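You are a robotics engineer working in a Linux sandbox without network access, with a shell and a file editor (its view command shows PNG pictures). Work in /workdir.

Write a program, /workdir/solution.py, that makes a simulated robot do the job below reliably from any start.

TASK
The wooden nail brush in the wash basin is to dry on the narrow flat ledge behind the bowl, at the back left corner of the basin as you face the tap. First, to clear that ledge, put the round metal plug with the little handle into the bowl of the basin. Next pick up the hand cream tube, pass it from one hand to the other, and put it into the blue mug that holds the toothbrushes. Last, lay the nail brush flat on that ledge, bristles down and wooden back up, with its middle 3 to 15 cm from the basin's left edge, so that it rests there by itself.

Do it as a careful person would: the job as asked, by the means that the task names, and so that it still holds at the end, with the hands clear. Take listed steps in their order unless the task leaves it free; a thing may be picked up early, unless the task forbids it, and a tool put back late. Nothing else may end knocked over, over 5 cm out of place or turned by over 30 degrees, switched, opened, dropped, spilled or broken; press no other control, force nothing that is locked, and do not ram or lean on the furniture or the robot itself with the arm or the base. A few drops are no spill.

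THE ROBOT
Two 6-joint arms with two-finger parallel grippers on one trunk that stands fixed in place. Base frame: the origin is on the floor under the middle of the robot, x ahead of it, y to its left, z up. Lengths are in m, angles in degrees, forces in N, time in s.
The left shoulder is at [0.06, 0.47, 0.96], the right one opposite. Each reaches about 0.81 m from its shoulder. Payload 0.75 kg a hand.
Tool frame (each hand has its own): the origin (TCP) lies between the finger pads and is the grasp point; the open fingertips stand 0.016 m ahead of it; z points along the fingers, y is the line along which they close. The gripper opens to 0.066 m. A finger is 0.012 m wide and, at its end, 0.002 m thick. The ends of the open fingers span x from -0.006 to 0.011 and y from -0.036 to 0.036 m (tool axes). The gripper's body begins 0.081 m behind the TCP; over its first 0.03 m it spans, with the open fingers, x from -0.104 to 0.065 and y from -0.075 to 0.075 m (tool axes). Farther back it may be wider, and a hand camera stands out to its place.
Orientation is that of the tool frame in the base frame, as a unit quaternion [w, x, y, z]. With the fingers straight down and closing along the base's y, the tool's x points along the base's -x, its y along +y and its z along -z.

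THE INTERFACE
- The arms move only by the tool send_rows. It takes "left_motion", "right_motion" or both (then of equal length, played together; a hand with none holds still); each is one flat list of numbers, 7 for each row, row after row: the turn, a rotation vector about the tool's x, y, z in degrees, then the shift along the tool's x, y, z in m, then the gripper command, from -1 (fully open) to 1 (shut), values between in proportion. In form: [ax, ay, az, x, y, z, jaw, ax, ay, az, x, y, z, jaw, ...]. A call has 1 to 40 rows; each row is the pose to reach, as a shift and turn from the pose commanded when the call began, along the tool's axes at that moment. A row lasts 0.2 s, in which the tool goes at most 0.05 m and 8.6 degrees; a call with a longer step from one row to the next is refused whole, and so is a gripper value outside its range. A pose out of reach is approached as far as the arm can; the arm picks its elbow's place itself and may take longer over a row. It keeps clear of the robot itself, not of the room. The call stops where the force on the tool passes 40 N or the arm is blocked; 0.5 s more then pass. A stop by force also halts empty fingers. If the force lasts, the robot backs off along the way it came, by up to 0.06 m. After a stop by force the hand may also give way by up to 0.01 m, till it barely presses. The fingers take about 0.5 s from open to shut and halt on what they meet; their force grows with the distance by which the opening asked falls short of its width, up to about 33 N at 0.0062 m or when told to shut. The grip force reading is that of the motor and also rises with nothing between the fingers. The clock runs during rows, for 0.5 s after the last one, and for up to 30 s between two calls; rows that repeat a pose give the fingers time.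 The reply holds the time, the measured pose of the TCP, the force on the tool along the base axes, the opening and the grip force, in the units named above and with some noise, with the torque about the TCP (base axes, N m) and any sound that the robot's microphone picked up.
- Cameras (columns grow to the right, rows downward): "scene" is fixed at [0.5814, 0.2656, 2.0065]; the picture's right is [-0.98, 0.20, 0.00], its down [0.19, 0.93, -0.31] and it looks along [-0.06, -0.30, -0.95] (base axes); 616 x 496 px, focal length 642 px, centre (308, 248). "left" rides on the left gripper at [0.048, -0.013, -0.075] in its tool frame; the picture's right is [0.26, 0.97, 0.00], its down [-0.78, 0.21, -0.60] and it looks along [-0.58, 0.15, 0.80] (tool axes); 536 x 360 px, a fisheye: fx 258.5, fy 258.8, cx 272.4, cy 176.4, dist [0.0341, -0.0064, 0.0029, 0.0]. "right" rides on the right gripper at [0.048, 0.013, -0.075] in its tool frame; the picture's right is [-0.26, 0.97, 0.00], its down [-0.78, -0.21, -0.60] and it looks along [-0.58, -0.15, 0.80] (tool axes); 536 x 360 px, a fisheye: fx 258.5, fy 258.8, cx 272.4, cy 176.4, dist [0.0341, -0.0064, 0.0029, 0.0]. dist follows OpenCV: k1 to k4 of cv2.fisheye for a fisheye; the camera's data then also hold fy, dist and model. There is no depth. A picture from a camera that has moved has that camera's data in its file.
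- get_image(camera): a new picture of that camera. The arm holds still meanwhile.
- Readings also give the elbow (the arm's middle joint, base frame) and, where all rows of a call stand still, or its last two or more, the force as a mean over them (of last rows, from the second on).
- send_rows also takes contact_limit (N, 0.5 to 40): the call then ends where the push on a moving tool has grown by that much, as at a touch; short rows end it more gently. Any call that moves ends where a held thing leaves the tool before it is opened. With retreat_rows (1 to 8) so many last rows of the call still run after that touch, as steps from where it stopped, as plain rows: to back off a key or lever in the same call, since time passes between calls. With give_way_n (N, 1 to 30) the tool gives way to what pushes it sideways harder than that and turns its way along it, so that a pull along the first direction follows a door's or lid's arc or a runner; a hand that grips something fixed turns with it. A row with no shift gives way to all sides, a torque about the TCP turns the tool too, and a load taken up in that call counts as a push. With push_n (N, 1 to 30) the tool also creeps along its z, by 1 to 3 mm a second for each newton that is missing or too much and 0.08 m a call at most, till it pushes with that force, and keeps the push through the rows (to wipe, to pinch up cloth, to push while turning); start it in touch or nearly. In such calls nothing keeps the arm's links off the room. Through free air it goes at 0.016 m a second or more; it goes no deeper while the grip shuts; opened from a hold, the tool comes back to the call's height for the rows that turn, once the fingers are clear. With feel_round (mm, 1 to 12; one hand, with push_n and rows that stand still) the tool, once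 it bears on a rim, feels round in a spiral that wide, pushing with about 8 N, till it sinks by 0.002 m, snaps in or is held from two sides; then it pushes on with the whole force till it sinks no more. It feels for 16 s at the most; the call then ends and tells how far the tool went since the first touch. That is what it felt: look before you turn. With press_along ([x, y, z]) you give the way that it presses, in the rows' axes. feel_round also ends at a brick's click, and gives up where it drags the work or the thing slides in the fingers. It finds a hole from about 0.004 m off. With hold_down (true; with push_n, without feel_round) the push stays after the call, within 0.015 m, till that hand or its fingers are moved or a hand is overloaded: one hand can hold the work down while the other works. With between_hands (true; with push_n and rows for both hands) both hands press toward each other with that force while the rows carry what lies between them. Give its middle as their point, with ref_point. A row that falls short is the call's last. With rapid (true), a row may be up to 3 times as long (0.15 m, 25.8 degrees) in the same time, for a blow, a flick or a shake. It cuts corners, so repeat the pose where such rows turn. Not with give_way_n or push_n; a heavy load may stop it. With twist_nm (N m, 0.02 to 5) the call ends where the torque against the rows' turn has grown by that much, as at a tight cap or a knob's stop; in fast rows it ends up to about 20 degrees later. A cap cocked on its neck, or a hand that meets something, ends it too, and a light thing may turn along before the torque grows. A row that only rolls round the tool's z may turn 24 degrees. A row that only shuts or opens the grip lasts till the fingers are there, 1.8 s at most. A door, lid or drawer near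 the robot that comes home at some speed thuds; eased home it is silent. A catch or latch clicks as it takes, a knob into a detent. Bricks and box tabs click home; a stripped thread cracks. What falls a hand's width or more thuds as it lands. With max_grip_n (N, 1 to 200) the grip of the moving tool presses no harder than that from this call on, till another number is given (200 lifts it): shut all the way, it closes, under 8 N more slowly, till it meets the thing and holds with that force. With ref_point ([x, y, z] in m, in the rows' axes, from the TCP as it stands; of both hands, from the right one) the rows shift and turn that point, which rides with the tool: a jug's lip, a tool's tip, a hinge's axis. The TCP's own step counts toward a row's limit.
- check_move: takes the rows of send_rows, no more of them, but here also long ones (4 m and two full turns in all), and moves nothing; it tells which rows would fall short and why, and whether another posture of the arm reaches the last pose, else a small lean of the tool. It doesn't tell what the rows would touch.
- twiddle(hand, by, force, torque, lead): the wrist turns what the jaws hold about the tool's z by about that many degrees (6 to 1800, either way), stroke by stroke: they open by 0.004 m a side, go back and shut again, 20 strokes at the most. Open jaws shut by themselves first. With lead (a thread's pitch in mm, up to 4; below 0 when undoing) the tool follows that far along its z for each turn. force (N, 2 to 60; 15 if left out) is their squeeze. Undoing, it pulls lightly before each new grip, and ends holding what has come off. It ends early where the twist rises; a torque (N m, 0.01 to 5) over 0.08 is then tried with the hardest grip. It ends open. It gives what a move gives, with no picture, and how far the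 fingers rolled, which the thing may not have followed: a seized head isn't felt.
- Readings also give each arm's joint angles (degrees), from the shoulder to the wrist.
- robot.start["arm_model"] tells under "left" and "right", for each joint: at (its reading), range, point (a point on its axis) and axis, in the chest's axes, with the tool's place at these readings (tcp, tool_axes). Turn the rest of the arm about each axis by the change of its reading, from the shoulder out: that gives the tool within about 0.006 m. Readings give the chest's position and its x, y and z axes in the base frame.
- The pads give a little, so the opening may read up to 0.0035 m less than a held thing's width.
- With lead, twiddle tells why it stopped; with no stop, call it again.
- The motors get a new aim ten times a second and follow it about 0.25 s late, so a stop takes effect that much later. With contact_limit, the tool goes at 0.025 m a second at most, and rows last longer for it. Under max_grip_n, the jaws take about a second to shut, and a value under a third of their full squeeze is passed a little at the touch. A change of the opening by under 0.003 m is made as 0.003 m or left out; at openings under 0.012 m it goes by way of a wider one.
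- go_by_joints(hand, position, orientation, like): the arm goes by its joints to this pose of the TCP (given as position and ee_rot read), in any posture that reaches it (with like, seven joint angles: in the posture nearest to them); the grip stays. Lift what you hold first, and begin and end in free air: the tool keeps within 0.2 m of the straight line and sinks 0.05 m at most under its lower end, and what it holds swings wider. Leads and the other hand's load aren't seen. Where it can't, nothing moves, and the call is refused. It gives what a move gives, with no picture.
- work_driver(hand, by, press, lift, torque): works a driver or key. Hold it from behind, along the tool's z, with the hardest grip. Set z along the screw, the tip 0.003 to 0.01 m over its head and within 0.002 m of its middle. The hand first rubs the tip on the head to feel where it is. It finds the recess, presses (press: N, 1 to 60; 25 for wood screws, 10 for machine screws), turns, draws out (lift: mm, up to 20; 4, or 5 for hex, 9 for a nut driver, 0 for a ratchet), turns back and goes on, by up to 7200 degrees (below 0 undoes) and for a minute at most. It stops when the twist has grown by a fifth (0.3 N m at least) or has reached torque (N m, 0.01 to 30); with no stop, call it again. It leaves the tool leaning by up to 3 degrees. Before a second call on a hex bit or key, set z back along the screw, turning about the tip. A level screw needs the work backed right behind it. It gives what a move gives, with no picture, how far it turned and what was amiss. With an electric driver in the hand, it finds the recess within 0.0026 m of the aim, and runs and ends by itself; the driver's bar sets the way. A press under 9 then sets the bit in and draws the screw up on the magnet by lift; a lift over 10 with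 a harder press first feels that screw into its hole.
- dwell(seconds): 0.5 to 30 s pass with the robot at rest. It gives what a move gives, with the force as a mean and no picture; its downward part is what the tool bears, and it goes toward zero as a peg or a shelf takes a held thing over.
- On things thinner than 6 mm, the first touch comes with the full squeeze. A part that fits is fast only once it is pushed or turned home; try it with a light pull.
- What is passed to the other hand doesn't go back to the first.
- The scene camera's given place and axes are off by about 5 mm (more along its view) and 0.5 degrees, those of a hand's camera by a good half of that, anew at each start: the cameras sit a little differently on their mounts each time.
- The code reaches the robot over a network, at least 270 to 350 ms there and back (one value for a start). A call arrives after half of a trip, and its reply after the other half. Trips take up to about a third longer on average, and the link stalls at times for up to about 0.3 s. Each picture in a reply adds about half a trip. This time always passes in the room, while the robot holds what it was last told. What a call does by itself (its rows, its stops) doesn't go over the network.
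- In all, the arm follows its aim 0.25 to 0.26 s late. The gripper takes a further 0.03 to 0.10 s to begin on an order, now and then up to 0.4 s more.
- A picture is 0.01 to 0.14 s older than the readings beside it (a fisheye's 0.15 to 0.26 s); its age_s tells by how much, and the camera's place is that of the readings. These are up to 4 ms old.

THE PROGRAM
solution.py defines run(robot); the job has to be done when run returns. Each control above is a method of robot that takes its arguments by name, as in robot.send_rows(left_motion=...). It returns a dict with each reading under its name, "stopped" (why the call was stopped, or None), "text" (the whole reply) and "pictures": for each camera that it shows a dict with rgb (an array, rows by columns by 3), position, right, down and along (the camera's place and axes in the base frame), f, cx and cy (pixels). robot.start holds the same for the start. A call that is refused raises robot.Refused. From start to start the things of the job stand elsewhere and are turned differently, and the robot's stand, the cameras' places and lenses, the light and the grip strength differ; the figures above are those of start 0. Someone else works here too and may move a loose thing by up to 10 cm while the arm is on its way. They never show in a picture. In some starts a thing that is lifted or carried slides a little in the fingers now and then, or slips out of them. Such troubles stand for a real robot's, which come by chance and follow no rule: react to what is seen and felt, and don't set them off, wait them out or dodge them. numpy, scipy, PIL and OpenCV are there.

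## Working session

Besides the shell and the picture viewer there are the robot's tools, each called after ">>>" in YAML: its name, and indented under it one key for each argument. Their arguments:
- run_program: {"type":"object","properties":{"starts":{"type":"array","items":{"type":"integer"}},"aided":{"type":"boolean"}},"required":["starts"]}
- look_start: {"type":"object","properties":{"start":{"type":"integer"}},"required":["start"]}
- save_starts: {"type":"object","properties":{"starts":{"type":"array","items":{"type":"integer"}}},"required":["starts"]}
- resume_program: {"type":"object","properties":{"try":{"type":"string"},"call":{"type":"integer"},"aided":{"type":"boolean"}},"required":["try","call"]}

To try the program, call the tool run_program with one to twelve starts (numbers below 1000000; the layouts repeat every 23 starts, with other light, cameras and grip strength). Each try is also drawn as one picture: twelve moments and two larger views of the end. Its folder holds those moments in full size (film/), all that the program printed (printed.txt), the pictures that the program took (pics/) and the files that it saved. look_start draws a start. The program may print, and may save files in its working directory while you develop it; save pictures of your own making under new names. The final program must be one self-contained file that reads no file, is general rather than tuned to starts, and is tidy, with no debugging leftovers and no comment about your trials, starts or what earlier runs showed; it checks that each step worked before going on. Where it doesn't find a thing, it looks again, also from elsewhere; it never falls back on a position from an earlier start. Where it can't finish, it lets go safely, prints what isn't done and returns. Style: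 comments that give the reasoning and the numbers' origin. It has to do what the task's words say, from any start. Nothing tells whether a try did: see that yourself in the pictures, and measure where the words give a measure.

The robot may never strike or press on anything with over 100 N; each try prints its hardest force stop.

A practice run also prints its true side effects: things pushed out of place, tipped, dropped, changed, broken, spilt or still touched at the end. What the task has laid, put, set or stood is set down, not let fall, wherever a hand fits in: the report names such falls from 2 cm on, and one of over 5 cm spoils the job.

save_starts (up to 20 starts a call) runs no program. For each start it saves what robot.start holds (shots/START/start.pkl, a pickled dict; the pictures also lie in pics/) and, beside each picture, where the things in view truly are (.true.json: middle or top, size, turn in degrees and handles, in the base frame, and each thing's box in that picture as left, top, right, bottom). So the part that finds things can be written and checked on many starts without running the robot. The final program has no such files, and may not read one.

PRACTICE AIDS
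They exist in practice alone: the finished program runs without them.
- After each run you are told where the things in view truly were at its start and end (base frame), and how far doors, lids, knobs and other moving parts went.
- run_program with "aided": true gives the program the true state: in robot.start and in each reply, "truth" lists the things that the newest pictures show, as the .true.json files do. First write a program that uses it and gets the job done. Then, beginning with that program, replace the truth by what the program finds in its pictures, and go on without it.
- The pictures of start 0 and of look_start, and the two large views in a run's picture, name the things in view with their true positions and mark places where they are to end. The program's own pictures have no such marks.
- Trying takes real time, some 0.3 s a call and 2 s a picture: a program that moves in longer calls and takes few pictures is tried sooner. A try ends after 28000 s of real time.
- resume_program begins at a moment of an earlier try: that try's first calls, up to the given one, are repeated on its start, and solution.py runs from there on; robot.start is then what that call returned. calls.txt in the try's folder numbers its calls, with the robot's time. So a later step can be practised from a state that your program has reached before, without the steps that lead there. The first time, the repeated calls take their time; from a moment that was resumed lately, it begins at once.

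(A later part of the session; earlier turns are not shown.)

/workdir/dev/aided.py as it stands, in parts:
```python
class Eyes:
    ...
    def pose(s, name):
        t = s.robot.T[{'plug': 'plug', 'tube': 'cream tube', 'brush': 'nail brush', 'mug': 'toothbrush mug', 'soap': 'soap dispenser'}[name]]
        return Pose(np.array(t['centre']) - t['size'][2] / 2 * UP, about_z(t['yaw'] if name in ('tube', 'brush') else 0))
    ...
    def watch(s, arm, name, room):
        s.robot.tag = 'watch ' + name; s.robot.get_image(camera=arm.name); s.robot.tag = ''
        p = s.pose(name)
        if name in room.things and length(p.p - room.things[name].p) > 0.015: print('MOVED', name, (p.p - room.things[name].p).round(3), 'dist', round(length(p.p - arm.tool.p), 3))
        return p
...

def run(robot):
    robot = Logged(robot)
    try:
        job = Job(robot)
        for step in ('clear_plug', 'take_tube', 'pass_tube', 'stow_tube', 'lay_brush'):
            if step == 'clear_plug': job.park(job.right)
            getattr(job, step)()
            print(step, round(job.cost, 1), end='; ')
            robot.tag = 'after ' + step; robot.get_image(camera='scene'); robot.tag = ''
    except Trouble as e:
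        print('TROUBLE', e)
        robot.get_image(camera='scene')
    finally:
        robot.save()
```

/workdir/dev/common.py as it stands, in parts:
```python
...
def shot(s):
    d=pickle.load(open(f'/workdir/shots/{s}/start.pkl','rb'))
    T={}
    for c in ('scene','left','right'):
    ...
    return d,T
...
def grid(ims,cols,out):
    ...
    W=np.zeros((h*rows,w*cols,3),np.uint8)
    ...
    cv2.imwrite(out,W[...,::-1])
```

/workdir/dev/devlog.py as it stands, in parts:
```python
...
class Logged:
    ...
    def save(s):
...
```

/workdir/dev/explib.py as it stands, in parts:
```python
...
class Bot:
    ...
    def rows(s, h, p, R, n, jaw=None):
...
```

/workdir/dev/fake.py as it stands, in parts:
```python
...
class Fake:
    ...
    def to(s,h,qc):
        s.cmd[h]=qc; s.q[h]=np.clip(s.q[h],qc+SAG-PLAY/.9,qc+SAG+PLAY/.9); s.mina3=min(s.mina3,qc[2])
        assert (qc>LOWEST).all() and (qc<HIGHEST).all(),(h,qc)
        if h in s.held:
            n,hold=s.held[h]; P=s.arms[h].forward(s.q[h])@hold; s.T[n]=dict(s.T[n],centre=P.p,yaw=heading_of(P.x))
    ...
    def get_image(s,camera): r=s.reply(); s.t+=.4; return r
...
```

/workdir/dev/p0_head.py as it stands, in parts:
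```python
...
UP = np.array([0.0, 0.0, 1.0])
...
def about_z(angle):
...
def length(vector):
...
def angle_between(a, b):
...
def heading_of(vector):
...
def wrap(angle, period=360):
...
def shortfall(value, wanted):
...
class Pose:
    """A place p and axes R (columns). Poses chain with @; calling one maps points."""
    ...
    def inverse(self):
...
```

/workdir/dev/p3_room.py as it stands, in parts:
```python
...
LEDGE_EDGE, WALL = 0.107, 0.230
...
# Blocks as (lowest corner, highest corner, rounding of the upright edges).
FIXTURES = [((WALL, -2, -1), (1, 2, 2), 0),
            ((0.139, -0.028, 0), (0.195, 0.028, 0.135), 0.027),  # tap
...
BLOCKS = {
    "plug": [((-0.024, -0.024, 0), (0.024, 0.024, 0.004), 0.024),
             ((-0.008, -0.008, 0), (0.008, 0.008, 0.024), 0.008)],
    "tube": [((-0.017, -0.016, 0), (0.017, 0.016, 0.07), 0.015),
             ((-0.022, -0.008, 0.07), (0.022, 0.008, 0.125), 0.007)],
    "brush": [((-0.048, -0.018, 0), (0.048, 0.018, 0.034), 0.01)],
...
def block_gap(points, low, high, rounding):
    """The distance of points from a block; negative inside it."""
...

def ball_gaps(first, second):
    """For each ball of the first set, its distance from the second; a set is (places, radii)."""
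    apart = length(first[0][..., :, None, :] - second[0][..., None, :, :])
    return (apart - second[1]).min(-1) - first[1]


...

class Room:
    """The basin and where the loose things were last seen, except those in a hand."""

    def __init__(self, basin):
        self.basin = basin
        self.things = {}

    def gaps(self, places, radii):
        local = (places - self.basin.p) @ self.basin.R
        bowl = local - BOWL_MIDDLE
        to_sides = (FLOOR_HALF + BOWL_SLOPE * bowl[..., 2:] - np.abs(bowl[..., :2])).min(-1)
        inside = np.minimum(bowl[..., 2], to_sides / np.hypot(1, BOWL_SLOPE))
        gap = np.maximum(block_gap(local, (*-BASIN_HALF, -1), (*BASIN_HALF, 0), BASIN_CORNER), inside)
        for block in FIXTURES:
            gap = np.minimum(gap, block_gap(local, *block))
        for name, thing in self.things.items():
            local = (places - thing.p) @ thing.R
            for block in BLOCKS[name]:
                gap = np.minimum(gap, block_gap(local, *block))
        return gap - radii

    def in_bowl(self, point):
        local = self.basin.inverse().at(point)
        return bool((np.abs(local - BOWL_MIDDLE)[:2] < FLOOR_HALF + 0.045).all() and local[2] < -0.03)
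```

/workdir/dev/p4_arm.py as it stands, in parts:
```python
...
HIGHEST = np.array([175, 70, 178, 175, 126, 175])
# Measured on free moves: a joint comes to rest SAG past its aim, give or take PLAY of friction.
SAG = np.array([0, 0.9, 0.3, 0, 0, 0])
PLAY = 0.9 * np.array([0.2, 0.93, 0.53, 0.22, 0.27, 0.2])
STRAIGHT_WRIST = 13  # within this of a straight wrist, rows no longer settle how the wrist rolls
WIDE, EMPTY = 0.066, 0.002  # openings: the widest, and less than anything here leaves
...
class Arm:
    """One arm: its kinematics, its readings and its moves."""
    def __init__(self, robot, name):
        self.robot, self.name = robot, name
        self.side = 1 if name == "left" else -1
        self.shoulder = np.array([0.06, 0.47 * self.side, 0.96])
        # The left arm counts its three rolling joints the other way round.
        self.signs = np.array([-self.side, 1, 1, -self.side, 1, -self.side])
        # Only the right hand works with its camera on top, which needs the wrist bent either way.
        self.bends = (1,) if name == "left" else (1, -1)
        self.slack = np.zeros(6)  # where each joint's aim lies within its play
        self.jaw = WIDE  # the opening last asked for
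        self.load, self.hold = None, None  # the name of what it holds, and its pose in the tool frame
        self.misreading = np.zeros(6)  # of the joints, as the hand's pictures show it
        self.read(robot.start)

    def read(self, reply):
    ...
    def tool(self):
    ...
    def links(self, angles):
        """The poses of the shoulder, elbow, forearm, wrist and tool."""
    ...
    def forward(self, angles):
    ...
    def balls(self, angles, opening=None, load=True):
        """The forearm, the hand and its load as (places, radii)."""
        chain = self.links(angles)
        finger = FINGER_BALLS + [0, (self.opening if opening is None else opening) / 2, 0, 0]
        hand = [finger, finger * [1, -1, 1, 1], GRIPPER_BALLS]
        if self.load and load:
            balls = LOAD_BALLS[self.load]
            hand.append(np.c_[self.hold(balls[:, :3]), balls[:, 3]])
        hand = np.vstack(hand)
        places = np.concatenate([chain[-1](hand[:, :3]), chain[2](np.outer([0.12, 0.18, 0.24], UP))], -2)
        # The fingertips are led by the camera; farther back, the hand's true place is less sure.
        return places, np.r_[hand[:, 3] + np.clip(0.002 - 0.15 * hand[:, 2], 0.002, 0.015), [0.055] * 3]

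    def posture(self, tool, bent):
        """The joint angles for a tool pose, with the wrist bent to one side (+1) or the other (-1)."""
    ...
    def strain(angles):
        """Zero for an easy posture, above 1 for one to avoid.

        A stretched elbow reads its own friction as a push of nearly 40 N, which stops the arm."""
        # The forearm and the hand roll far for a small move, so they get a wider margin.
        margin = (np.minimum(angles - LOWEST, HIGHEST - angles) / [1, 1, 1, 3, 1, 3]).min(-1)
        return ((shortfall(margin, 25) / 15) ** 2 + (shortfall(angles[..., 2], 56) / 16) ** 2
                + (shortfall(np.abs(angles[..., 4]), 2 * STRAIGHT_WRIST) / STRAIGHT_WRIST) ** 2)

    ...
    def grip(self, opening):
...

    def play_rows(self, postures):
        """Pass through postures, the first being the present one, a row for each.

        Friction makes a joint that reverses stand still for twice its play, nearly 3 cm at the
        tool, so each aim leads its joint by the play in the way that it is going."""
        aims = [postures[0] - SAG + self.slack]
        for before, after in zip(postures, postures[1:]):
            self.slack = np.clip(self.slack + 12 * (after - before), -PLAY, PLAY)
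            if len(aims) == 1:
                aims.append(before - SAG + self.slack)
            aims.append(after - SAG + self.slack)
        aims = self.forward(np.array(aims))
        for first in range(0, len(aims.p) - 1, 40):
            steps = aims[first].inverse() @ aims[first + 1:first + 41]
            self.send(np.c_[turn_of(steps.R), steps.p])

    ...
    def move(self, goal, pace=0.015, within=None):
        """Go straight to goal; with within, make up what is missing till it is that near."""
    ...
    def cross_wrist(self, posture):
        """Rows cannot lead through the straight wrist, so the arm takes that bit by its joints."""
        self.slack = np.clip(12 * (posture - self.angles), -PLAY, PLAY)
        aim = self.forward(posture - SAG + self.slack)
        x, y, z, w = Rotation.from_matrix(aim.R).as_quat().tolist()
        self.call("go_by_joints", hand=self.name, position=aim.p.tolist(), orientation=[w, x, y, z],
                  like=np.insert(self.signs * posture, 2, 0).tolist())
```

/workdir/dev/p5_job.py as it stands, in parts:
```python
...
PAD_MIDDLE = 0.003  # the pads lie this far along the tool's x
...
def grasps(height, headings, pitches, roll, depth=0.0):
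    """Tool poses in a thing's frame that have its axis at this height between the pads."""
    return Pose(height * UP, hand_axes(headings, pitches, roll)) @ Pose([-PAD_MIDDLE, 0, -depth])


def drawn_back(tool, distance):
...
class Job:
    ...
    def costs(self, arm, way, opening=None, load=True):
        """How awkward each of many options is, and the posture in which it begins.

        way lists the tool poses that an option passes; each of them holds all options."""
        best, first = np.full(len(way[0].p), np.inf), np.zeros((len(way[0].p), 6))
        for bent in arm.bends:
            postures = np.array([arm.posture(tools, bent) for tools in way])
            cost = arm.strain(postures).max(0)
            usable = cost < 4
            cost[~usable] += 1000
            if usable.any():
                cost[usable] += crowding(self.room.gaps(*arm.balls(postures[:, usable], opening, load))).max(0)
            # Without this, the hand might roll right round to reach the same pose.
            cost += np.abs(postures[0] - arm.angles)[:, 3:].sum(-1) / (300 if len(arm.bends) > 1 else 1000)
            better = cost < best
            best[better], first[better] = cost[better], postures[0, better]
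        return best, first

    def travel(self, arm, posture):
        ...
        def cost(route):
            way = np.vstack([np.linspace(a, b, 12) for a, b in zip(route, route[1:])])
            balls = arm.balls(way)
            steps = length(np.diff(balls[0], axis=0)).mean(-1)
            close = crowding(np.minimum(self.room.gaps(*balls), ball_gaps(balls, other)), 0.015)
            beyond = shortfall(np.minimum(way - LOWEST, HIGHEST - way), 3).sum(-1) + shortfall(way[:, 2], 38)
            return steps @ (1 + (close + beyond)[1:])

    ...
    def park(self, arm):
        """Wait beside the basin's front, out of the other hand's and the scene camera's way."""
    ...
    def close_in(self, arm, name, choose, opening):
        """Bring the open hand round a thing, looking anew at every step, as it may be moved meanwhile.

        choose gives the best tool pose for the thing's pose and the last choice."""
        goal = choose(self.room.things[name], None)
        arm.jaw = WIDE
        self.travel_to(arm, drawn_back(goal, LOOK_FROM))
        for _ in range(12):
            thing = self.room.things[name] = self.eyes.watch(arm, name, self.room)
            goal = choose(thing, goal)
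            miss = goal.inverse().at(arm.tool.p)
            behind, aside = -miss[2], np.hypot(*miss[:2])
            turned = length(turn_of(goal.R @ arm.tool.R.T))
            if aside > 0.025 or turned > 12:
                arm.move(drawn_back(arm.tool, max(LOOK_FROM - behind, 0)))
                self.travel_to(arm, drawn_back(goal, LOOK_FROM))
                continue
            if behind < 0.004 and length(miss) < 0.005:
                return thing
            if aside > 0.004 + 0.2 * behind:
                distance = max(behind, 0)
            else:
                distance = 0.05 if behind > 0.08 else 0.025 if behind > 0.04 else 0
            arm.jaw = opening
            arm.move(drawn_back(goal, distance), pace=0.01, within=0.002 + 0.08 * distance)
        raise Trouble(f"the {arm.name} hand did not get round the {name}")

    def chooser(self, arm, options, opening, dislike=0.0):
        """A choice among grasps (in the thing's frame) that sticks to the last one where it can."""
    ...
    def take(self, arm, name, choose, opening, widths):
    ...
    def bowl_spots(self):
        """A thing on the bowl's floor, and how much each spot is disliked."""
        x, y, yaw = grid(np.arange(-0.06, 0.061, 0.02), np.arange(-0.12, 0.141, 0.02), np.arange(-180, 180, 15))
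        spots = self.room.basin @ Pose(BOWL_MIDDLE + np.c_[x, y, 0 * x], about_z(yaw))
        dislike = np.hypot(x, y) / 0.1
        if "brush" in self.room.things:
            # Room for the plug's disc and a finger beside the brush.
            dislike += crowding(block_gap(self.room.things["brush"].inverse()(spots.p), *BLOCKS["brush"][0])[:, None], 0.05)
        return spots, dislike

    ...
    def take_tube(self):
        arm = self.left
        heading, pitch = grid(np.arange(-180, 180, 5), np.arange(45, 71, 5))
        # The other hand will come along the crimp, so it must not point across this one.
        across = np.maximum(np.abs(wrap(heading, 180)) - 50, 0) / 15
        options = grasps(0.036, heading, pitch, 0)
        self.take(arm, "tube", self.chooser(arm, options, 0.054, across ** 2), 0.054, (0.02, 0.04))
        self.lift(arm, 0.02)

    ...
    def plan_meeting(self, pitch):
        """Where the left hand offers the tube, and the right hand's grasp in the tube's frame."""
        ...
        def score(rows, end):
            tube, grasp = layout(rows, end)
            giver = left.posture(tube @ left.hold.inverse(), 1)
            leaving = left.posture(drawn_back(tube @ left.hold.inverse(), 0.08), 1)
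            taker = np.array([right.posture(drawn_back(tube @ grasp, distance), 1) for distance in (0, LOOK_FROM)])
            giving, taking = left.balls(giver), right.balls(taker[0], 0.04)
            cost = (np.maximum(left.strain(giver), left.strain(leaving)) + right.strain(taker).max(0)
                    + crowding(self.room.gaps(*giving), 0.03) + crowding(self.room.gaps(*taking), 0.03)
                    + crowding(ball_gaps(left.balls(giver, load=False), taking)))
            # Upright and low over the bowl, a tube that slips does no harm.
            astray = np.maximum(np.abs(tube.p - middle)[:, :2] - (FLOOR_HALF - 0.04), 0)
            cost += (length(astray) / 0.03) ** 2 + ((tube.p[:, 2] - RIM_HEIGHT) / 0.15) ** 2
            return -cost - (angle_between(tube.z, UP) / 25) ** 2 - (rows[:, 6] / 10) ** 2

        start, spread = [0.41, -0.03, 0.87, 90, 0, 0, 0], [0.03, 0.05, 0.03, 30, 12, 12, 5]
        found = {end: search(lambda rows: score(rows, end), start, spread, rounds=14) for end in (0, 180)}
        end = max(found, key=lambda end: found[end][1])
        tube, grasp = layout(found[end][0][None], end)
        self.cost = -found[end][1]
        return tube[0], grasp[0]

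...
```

```bash
cd /workdir/dev; python - <<'E'
s=open('p4_arm.py').read()
s=s.replace('''# Measured on free moves: a joint comes to rest SAG past its aim, give or take PLAY of friction.
SAG = np.array([0, 0.9, 0.3, 0, 0, 0])
PLAY = 0.9 * np.array([0.2, 0.93, 0.53, 0.22, 0.27, 0.2])
''','''# Measured on free moves: a joint rests SAG past its aim, give or take PLAY of friction. At the
# shoulder both grow with the arm's weight, by so much for each metre that the wrist is out.
SAG = np.array([0, 0.1, 0.3, 0, 0.15, 0])
PLAY = np.array([0.2, 0.2, 0.53, 0.22, 0.3, 0.2])
PER_METRE = np.array([0, 2.1, 0, 0, 0, 0])
''')
s=s.replace("# where each joint's aim lies within its play","# where each joint's aim lies within its play, from -1 to 1")
a=s.index("    def play_rows(self"); b=s.index("        aims = self.forward(np.array(aims))")
s=s[:a]+'''    def aim_for(self, posture, step=0):
        """The aim that brings the joints to a posture, their last step being this.

        Friction makes a joint that reverses stand still for twice its play, up to 4 cm at the
        tool, so the aim leads by the play. It leads by a little less, to rather fall short."""
        self.slack = np.clip(self.slack + step / 0.08, -1, 1)
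        weight = PER_METRE * length((self.links(posture)[3].p - self.shoulder)[:2])
        return posture - SAG - weight + 0.88 * self.slack * (PLAY + weight)

    def play_rows(self, postures):
        """Pass through postures, the first being the present one, a row for each."""
        aims = [self.aim_for(postures[0])]
        for before, after in zip(postures, postures[1:]):
            aim = self.aim_for(after, after - before)
            # Taking up the play gets rows of its own.
            if np.abs(aim - after + before - aims[-1]).max() > 1:
                aims.append(aim - after + before)
            aims.append(aim)
'''+s[b:]
s=s.replace('''        self.slack = np.clip(12 * (posture - self.angles), -PLAY, PLAY)
        aim = self.forward(posture - SAG + self.slack)
''','''        aim = self.forward(self.aim_for(posture, posture - self.angles))
''')
s=s.replace('''            self.slack = np.zeros(6)
        if self.load''','''            self.slack = SAG / PLAY  # a stop sets the aim to where the arm is
            self.slack[1] = 1
        if self.load''')
s=s.replace('''        """The forearm, the hand and its load as (places, radii)."""''','''        """The forearm, the hand and its load."""''')
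s=s.replace('''        return places, np.r_[hand[:, 3] + np.clip(0.002 - 0.15 * hand[:, 2], 0.002, 0.015), [0.055] * 3]''',
'''        margins = np.clip(0.005 - 0.12 * hand[:, 2], 0.005, 0.015)
        return Balls(places, np.r_[hand[:, 3], [0.04] * 3], np.r_[margins, [0.02] * 3])''')
open('p4_arm.py','w').write(s)

s=open('p3_room.py').read()
a=s.index("def ball_gaps"); b=s.index("class Room")
s=s[:a]+'''class Balls:
    """A moving body, with the margin that each of its balls should keep."""

    def __init__(self, places, radii, margins):
        self.places, self.radii, self.margins = places, radii, margins

    def distance(self, points):
        return (length(points[..., :, None, :] - self.places[..., None, :, :]) - self.radii).min(-1)

    def crowding(self, obstacle, wider=0.0):
        """A cost for passing close to the room or another body: 4 for each ball that touches it."""
        margins = self.margins + wider
        return 4 * np.square(shortfall(obstacle.distance(self.places) - self.radii, margins) / margins).sum(-1)


'''+s[b:]
s=s.replace("def gaps(self, places, radii):","def distance(self, places):").replace("return gap - radii","return gap")
s=s.replace("FIXTURES = [((WALL, -2, -1), (1, 2, 2), 0),","FIXTURES = [((WALL - 0.006, -2, -1), (1, 2, 2), 0),  # nearer than it is: the arm is stiff that way")
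open('p3_room.py','w').write(s)

s=open('p5_job.py').read()
s=s.replace("crowding(self.room.gaps(*arm.balls(postures[:, usable], opening, load))).max(0)","arm.balls(postures[:, usable], opening, load).crowding(self.room).max(0)")
s=s.replace("np.diff(balls[0], axis=0)","np.diff(balls.places, axis=0)")
s=s.replace("crowding(np.minimum(self.room.gaps(*balls), ball_gaps(balls, other)), 0.015)","balls.crowding(self.room, 0.015) + balls.crowding(other, 0.015)")
s=s.replace('''            dislike += crowding(block_gap(self.room.things["brush"].inverse()(spots.p), *BLOCKS["brush"][0])[:, None], 0.05)''','''            gap = block_gap(self.room.things["brush"].inverse()(spots.p), *BLOCKS["brush"][0])
            dislike += (shortfall(gap, 0.05) / 0.01) ** 2''')
s=s.replace('''crowding(self.room.gaps(*giving), 0.03) + crowding(self.room.gaps(*taking), 0.03)''','''giving.crowding(self.room, 0.025) + taking.crowding(self.room, 0.025)''')
s=s.replace("crowding(ball_gaps(left.balls(giver, load=False), taking)))","left.balls(giver, load=False).crowding(taking, 0.005))")
s=s.replace('''        heading, pitch = grid(np.arange(-180, 180, 5), np.arange(45, 71, 5))''','''        heading, pitch, depth = grid(np.arange(-180, 180, 5), np.arange(45, 71, 5), (0, 0.007))''')
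s=s.replace('''        options = grasps(0.036, heading, pitch, 0)
        self.take(arm, "tube", self.chooser(arm, options, 0.054, across ** 2), 0.054, (0.02, 0.04))''','''        options = grasps(0.036, heading, pitch, 0, depth)
        self.take(arm, "tube", self.chooser(arm, options, 0.048, across ** 2 + depth / 0.01), 0.048, (0.02, 0.04))''')
s=s.replace("@ Pose([-PAD_MIDDLE, 0, -depth])","@ Pose([-PAD_MIDDLE, 0, 0] - np.multiply.outer(depth, UP))")
open('p5_job.py','w').write(s)
s=open('fake.py').read()
s=s.replace("s.q[h]=np.clip(s.q[h],qc+SAG-PLAY/.9,qc+SAG+PLAY/.9);","a=s.arms[h]; W=PER_METRE*length((a.links(qc)[3].p-a.shoulder)[:2]); s.q[h]=np.clip(s.q[h],qc+SAG-PLAY,qc+SAG+PLAY+2*W);")
open('fake.py','w').write(s)
E
cat > t12.py <<'E'
import numpy as np
for f in 'p0_head p3_room p4_arm p5_job'.split(): exec(open(f+'.py').read())
from common import shot
np.set_printoptions(suppress=True,linewidth=220,precision=1)
class R: start=shot(0)[0]
job=Job.__new__(Job); l,r=job.left,job.right=Arm(R,'left'),Arm(R,'right'); l.opening=.029
job.room=Room(Pose([0.515,0.043,0.812]))
print('gap mm between hands; rows: left pitch/height, right pitch; cols azimuth')
for lp,lh,rp in((55,.036,70),(65,.036,70),(70,.03,70),(55,.036,80),(70,.03,80),(55,.036,60)):
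    out=[]
    for az in(80,90,100,110,120,140,180):
        T=Pose([0.42,-0.0,0.87],about_z(-60))
        A=l.balls(l.posture(T@grasps(lh,0,lp,0),1),.029); B=r.balls(r.posture(T@grasps(.111,az,rp,180),1),.04)
        out.append(1000*(B.distance(A.places)-A.radii)[:33].min())
    print(lp,lh,rp,np.array(out))
l.load='tube'
for psi in range(-90,91,15):
    l.hold=grasps(.036,psi,58,0).inverse(); t,g=job.plan_meeting(72)
    print(psi,round(job.cost,1),t.p*100,'tilt %.0f'%angle_between(t.z,UP),'mu %.0f'%wrap(heading_of(g.z),180),l.posture(t@l.hold.inverse(),1).round(),r.posture(t@g,1).round())
E
python t12.py
```

```text
gap mm between hands; rows: left pitch/height, right pitch; cols azimuth
55 0.036 70 [-20.7 -15.4  -7.3  -0.6   6.7  17.7  22.7]
65 0.036 70 [-14.3  -5.    4.4  13.7  21.3  24.6  32.7]
70 0.03 70 [-10.1  -0.7   8.5  17.   24.5  26.7  38.8]
55 0.036 80 [-24.  -17.1  -7.9  -1.8   6.3  16.9  24. ]
70 0.03 80 [-9.   0.7 10.6 20.3 24.1 25.4 37.6]
55 0.036 60 [-20.3 -13.2  -6.1   1.6   7.7  18.6  21.9]
-90 10.4 [ 51.7 -10.2  97.4] tilt 11 mu 0 [-58.  62.  11.  29.  69. -39.] [23. 22. 82. 79. 49. 97.]
-75 3.5 [40.2 -1.1 83.4] tilt 3 mu -15 [-39.  47.  69. -62.  65. 107.] [34. 46. 68. 74. 83. 64.]
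-60 0.6 [40.1 -2.6 82.8] tilt 2 mu -5 [-41.  47.  71. -65.  59. 106.] [32. 46. 70. 74. 83. 63.]
-45 0.0 [40.2 -5.  82.2] tilt 2 mu -1 [-44.  47.  74. -70.  48. 102.] [30. 45. 74. 74. 85. 61.]
-30 0.0 [40.5 -8.3 82. ] tilt 1 mu -0 [-49.  46.  76. -77.  31.  96.] [26. 43. 77. 72. 88. 58.]
-15 0.0 [41.2 -8.4 82. ] tilt 2 mu 0 [-50.  46.  76. -78.  27.  94.] [26. 38. 87. 77. 79. 56.]
0 0.0 [44.1 -6.5 82. ] tilt 2 mu -0 [-47.  46.  76. -78.  27.  95.] [27. 38. 88. 85. 68. 58.]
15 0.0 [45.3 -5.6 82. ] tilt 2 mu -0 [-46.  46.  76. -78.  26.  94.] [29. 34. 96. 96. 56. 54.]
30 0.0 [46.3 -5.2 82.8] tilt 2 mu 0 [-45.  45.  77. -83.  25.  96.] [ 33.  30.  99. 103.  43.  56.]
45 0.0 [45.7 -5.5 82.3] tilt 2 mu 0 [-60.  45.  76.  77.  26. -93.] [27. 42. 79. 81. 72. 63.]
60 0.6 [46.4 -4.9 82. ] tilt 1 mu 5 [-60.  46.  76.  79.  26. -95.] [28. 39. 85. 87. 63. 60.]
75 3.5 [46.1 -4.6 82.1] tilt 2 mu 14 [-60.  46.  76.  77.  29. -96.] [29. 38. 88. 90. 60. 59.]
90 10.4 [ 49.4 -12.5  97. ] tilt 10 mu 0 [-60.  62.  11.  29.  67. -39.] [22. 15. 94. 82. 45. 92.]
```

```bash
cd /workdir/dev; python - <<'E'
s=open('p4_arm.py').read()
s=s.replace("(shortfall(angles[..., 2], 56) / 16) ** 2","(shortfall(angles[..., 2], 58) / 17) ** 4")
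open('p4_arm.py','w').write(s)
s=open('p5_job.py').read()
s=s.replace('''        # The other hand will come along the crimp, so it must not point across this one.
        across = np.maximum(np.abs(wrap(heading, 180)) - 50, 0) / 15
''','''        # The other hand will come along the crimp. If that points across this hand, it has to come
        # askew to miss this one, the less so the flatter this one lies.
        across = np.maximum(np.abs(wrap(heading, 180)) - 54 - 1.45 * (pitch - 55), 0) / 15
''').replace("grasps(0.036, heading","grasps(0.037, heading")
s=s.replace("(rows[:, 6] / 10) ** 2","(rows[:, 6] / 14) ** 2").replace("30, 12, 12, 5]","30, 12, 12, 12]")
s=s.replace("arm.move(drawn_back(goal, distance), pace=0.01,","arm.move(drawn_back(goal, distance), pace=0.01 if distance else 0.004,")
open('p5_job.py','w').write(s)
s=open('aided.py').read()
a=s.index("def run(")
s=s[:a]+'''def run(robot):
    robot = Logged(robot)
    try:
        job = Job(robot); job.park(job.right)
        steps = ['clear_plug', 'take_tube', 'pass_tube', 'stow_tube', 'lay_brush']; slips = 0
        while steps:
            step = steps[0]
            try:
                getattr(job, step)()
            except Slipped as e:
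                name = str(e).split()[1]; arm = job.left if 'left' in str(e) else job.right; slips += 1
                at = arm.tool.p.round(3); arm.grip(WIDE); robot.tag = 'slip ' + name; robot.get_image(camera=arm.name)
                job.park(arm); robot.tag = 'slip ' + name; robot.get_image(camera='scene'); robot.get_image(camera=arm.name)
                t = robot.T[{'plug': 'plug', 'tube': 'cream tube', 'brush': 'nail brush'}[name]]
                print('SLIP', name, step, at, t['centre'], t['yaw'], t['tilt'])
                job.room.things[name] = job.eyes.pose(name)
                if slips > 2 or t['tilt'] > 10 or name == 'tube':
                    steps = [x for x in steps if name not in x]
                continue
            steps.pop(0)
            print(round(job.cost, 1), end=' ')
            robot.tag = 'after ' + step; robot.get_image(camera='scene'); robot.tag = ''
    except Trouble as e:
        print('TROUBLE', e)
        robot.get_image(camera='scene')
    finally:
        robot.save()
'''
s=s.replace("> 0.015: print('MOVED'","> 0.012: print('MOVED'")
open('aided.py','w').write(s)
E
python t12.py | tail -13 | sed -n '1,3p;12,13p'; cat p0_head.py p3_room.py p4_arm.py p5_job.py devlog.py aided.py > ../solution.py; python fake.py 1 10 11 14 2>&1 | grep -v goj | cut -c1-120 | grep -v "open"
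```

```text
-90 5.8 [41.6 -7.  82.6] tilt 2 mu 29 [-66.  45.  75.  74.  34. -95.] [ 29.  29. 103.  95.  60.  52.]
-75 2.3 [40.1 -2.3 83.3] tilt 3 mu -18 [-40.  47.  70. -64.  61. 105.] [33. 45. 70. 74. 84. 63.]
-60 0.5 [40.2 -2.9 82.7] tilt 2 mu -7 [-41.  47.  71. -66.  57. 105.] [32. 45. 71. 74. 84. 62.]
75 2.2 [43.6 -6.1 82.7] tilt 1 mu 18 [-64.  46.  75.  75.  34. -97.] [28. 35. 92. 87. 64. 58.]
90 5.8 [45.5 -4.6 81.9] tilt 2 mu 29 [-61.  46.  76.  77.  31. -97.] [29. 38. 89. 90. 61. 58.]
start 1
  grasp left plug head 6 pitch 30 [0.661 0.287 0.838] [-21.  46.  65.  20.  43. -39.]
16.3   grasp left cream tube head -29 pitch 50 [0.714 0.214 0.855] [-19.  52.  60. -23.  20.  28.]
  grasp right cream tube head 87 pitch 72 [0.453 0.002 0.922] [36. 38. 87. 98. 48. 58.]
0.8   grasp left nail brush head -90 pitch 35 [0.46  0.129 0.735] [-30.  47.  91. -56.  37. 105.]
12.3 time 166 cpu 4.7 min elbow 46
start 10
  grasp left plug head -0 pitch 35 [0.669 0.278 0.838] [-21.  46.  68.  21.  34. -36.]
16.4   grasp left cream tube head -36 pitch 65 [0.705 0.211 0.854] [ -17.   51.   73. -112.   18.  121.]
1.6   grasp right cream tube head 127 pitch 72 [ 0.396 -0.005  0.959] [35. 48. 61. 72. 86. 72.]
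0.9   grasp left nail brush head -90 pitch 35 [0.46  0.129 0.735] [-30.  47.  91. -56.  37. 105.]
12.3 time 184 cpu 4.6 min elbow 41
start 11
  grasp left plug head 12 pitch 30 [0.67  0.384 0.838] [-12.  44.  71.  19.  39. -36.]
16.1   grasp left cream tube head -26 pitch 65 [0.714 0.309 0.854] [  -9.   47.   81. -127.   19.  135.]
11.4   grasp right cream tube head 111 pitch 80 [ 0.429 -0.031  0.949] [30. 44. 77. 86. 77. 61.]
8.0   grasp left nail brush head -90 pitch 25 [0.46  0.228 0.735] [-21.  41. 100. -41.  37. 101.]
12.4 time 203 cpu 5.2 min elbow 40
start 14
  grasp left plug head -6 pitch 35 [0.639 0.196 0.838] [-29.  47.  67.  23.  36. -38.]
17.7   grasp left cream tube head 0 pitch 70 [0.661 0.135 0.851] [ -39.   55.   68.  101.   37. -119.]
0.5   grasp right cream tube head 127 pitch 72 [0.394 0.002 0.962] [36. 49. 58. 72. 86. 73.]
0.7   grasp left nail brush head -90 pitch 40 [0.46  0.029 0.736] [-38.  55.  76. -57.  37.  96.]
13.0 time 195 cpu 4.3 min elbow 45
```

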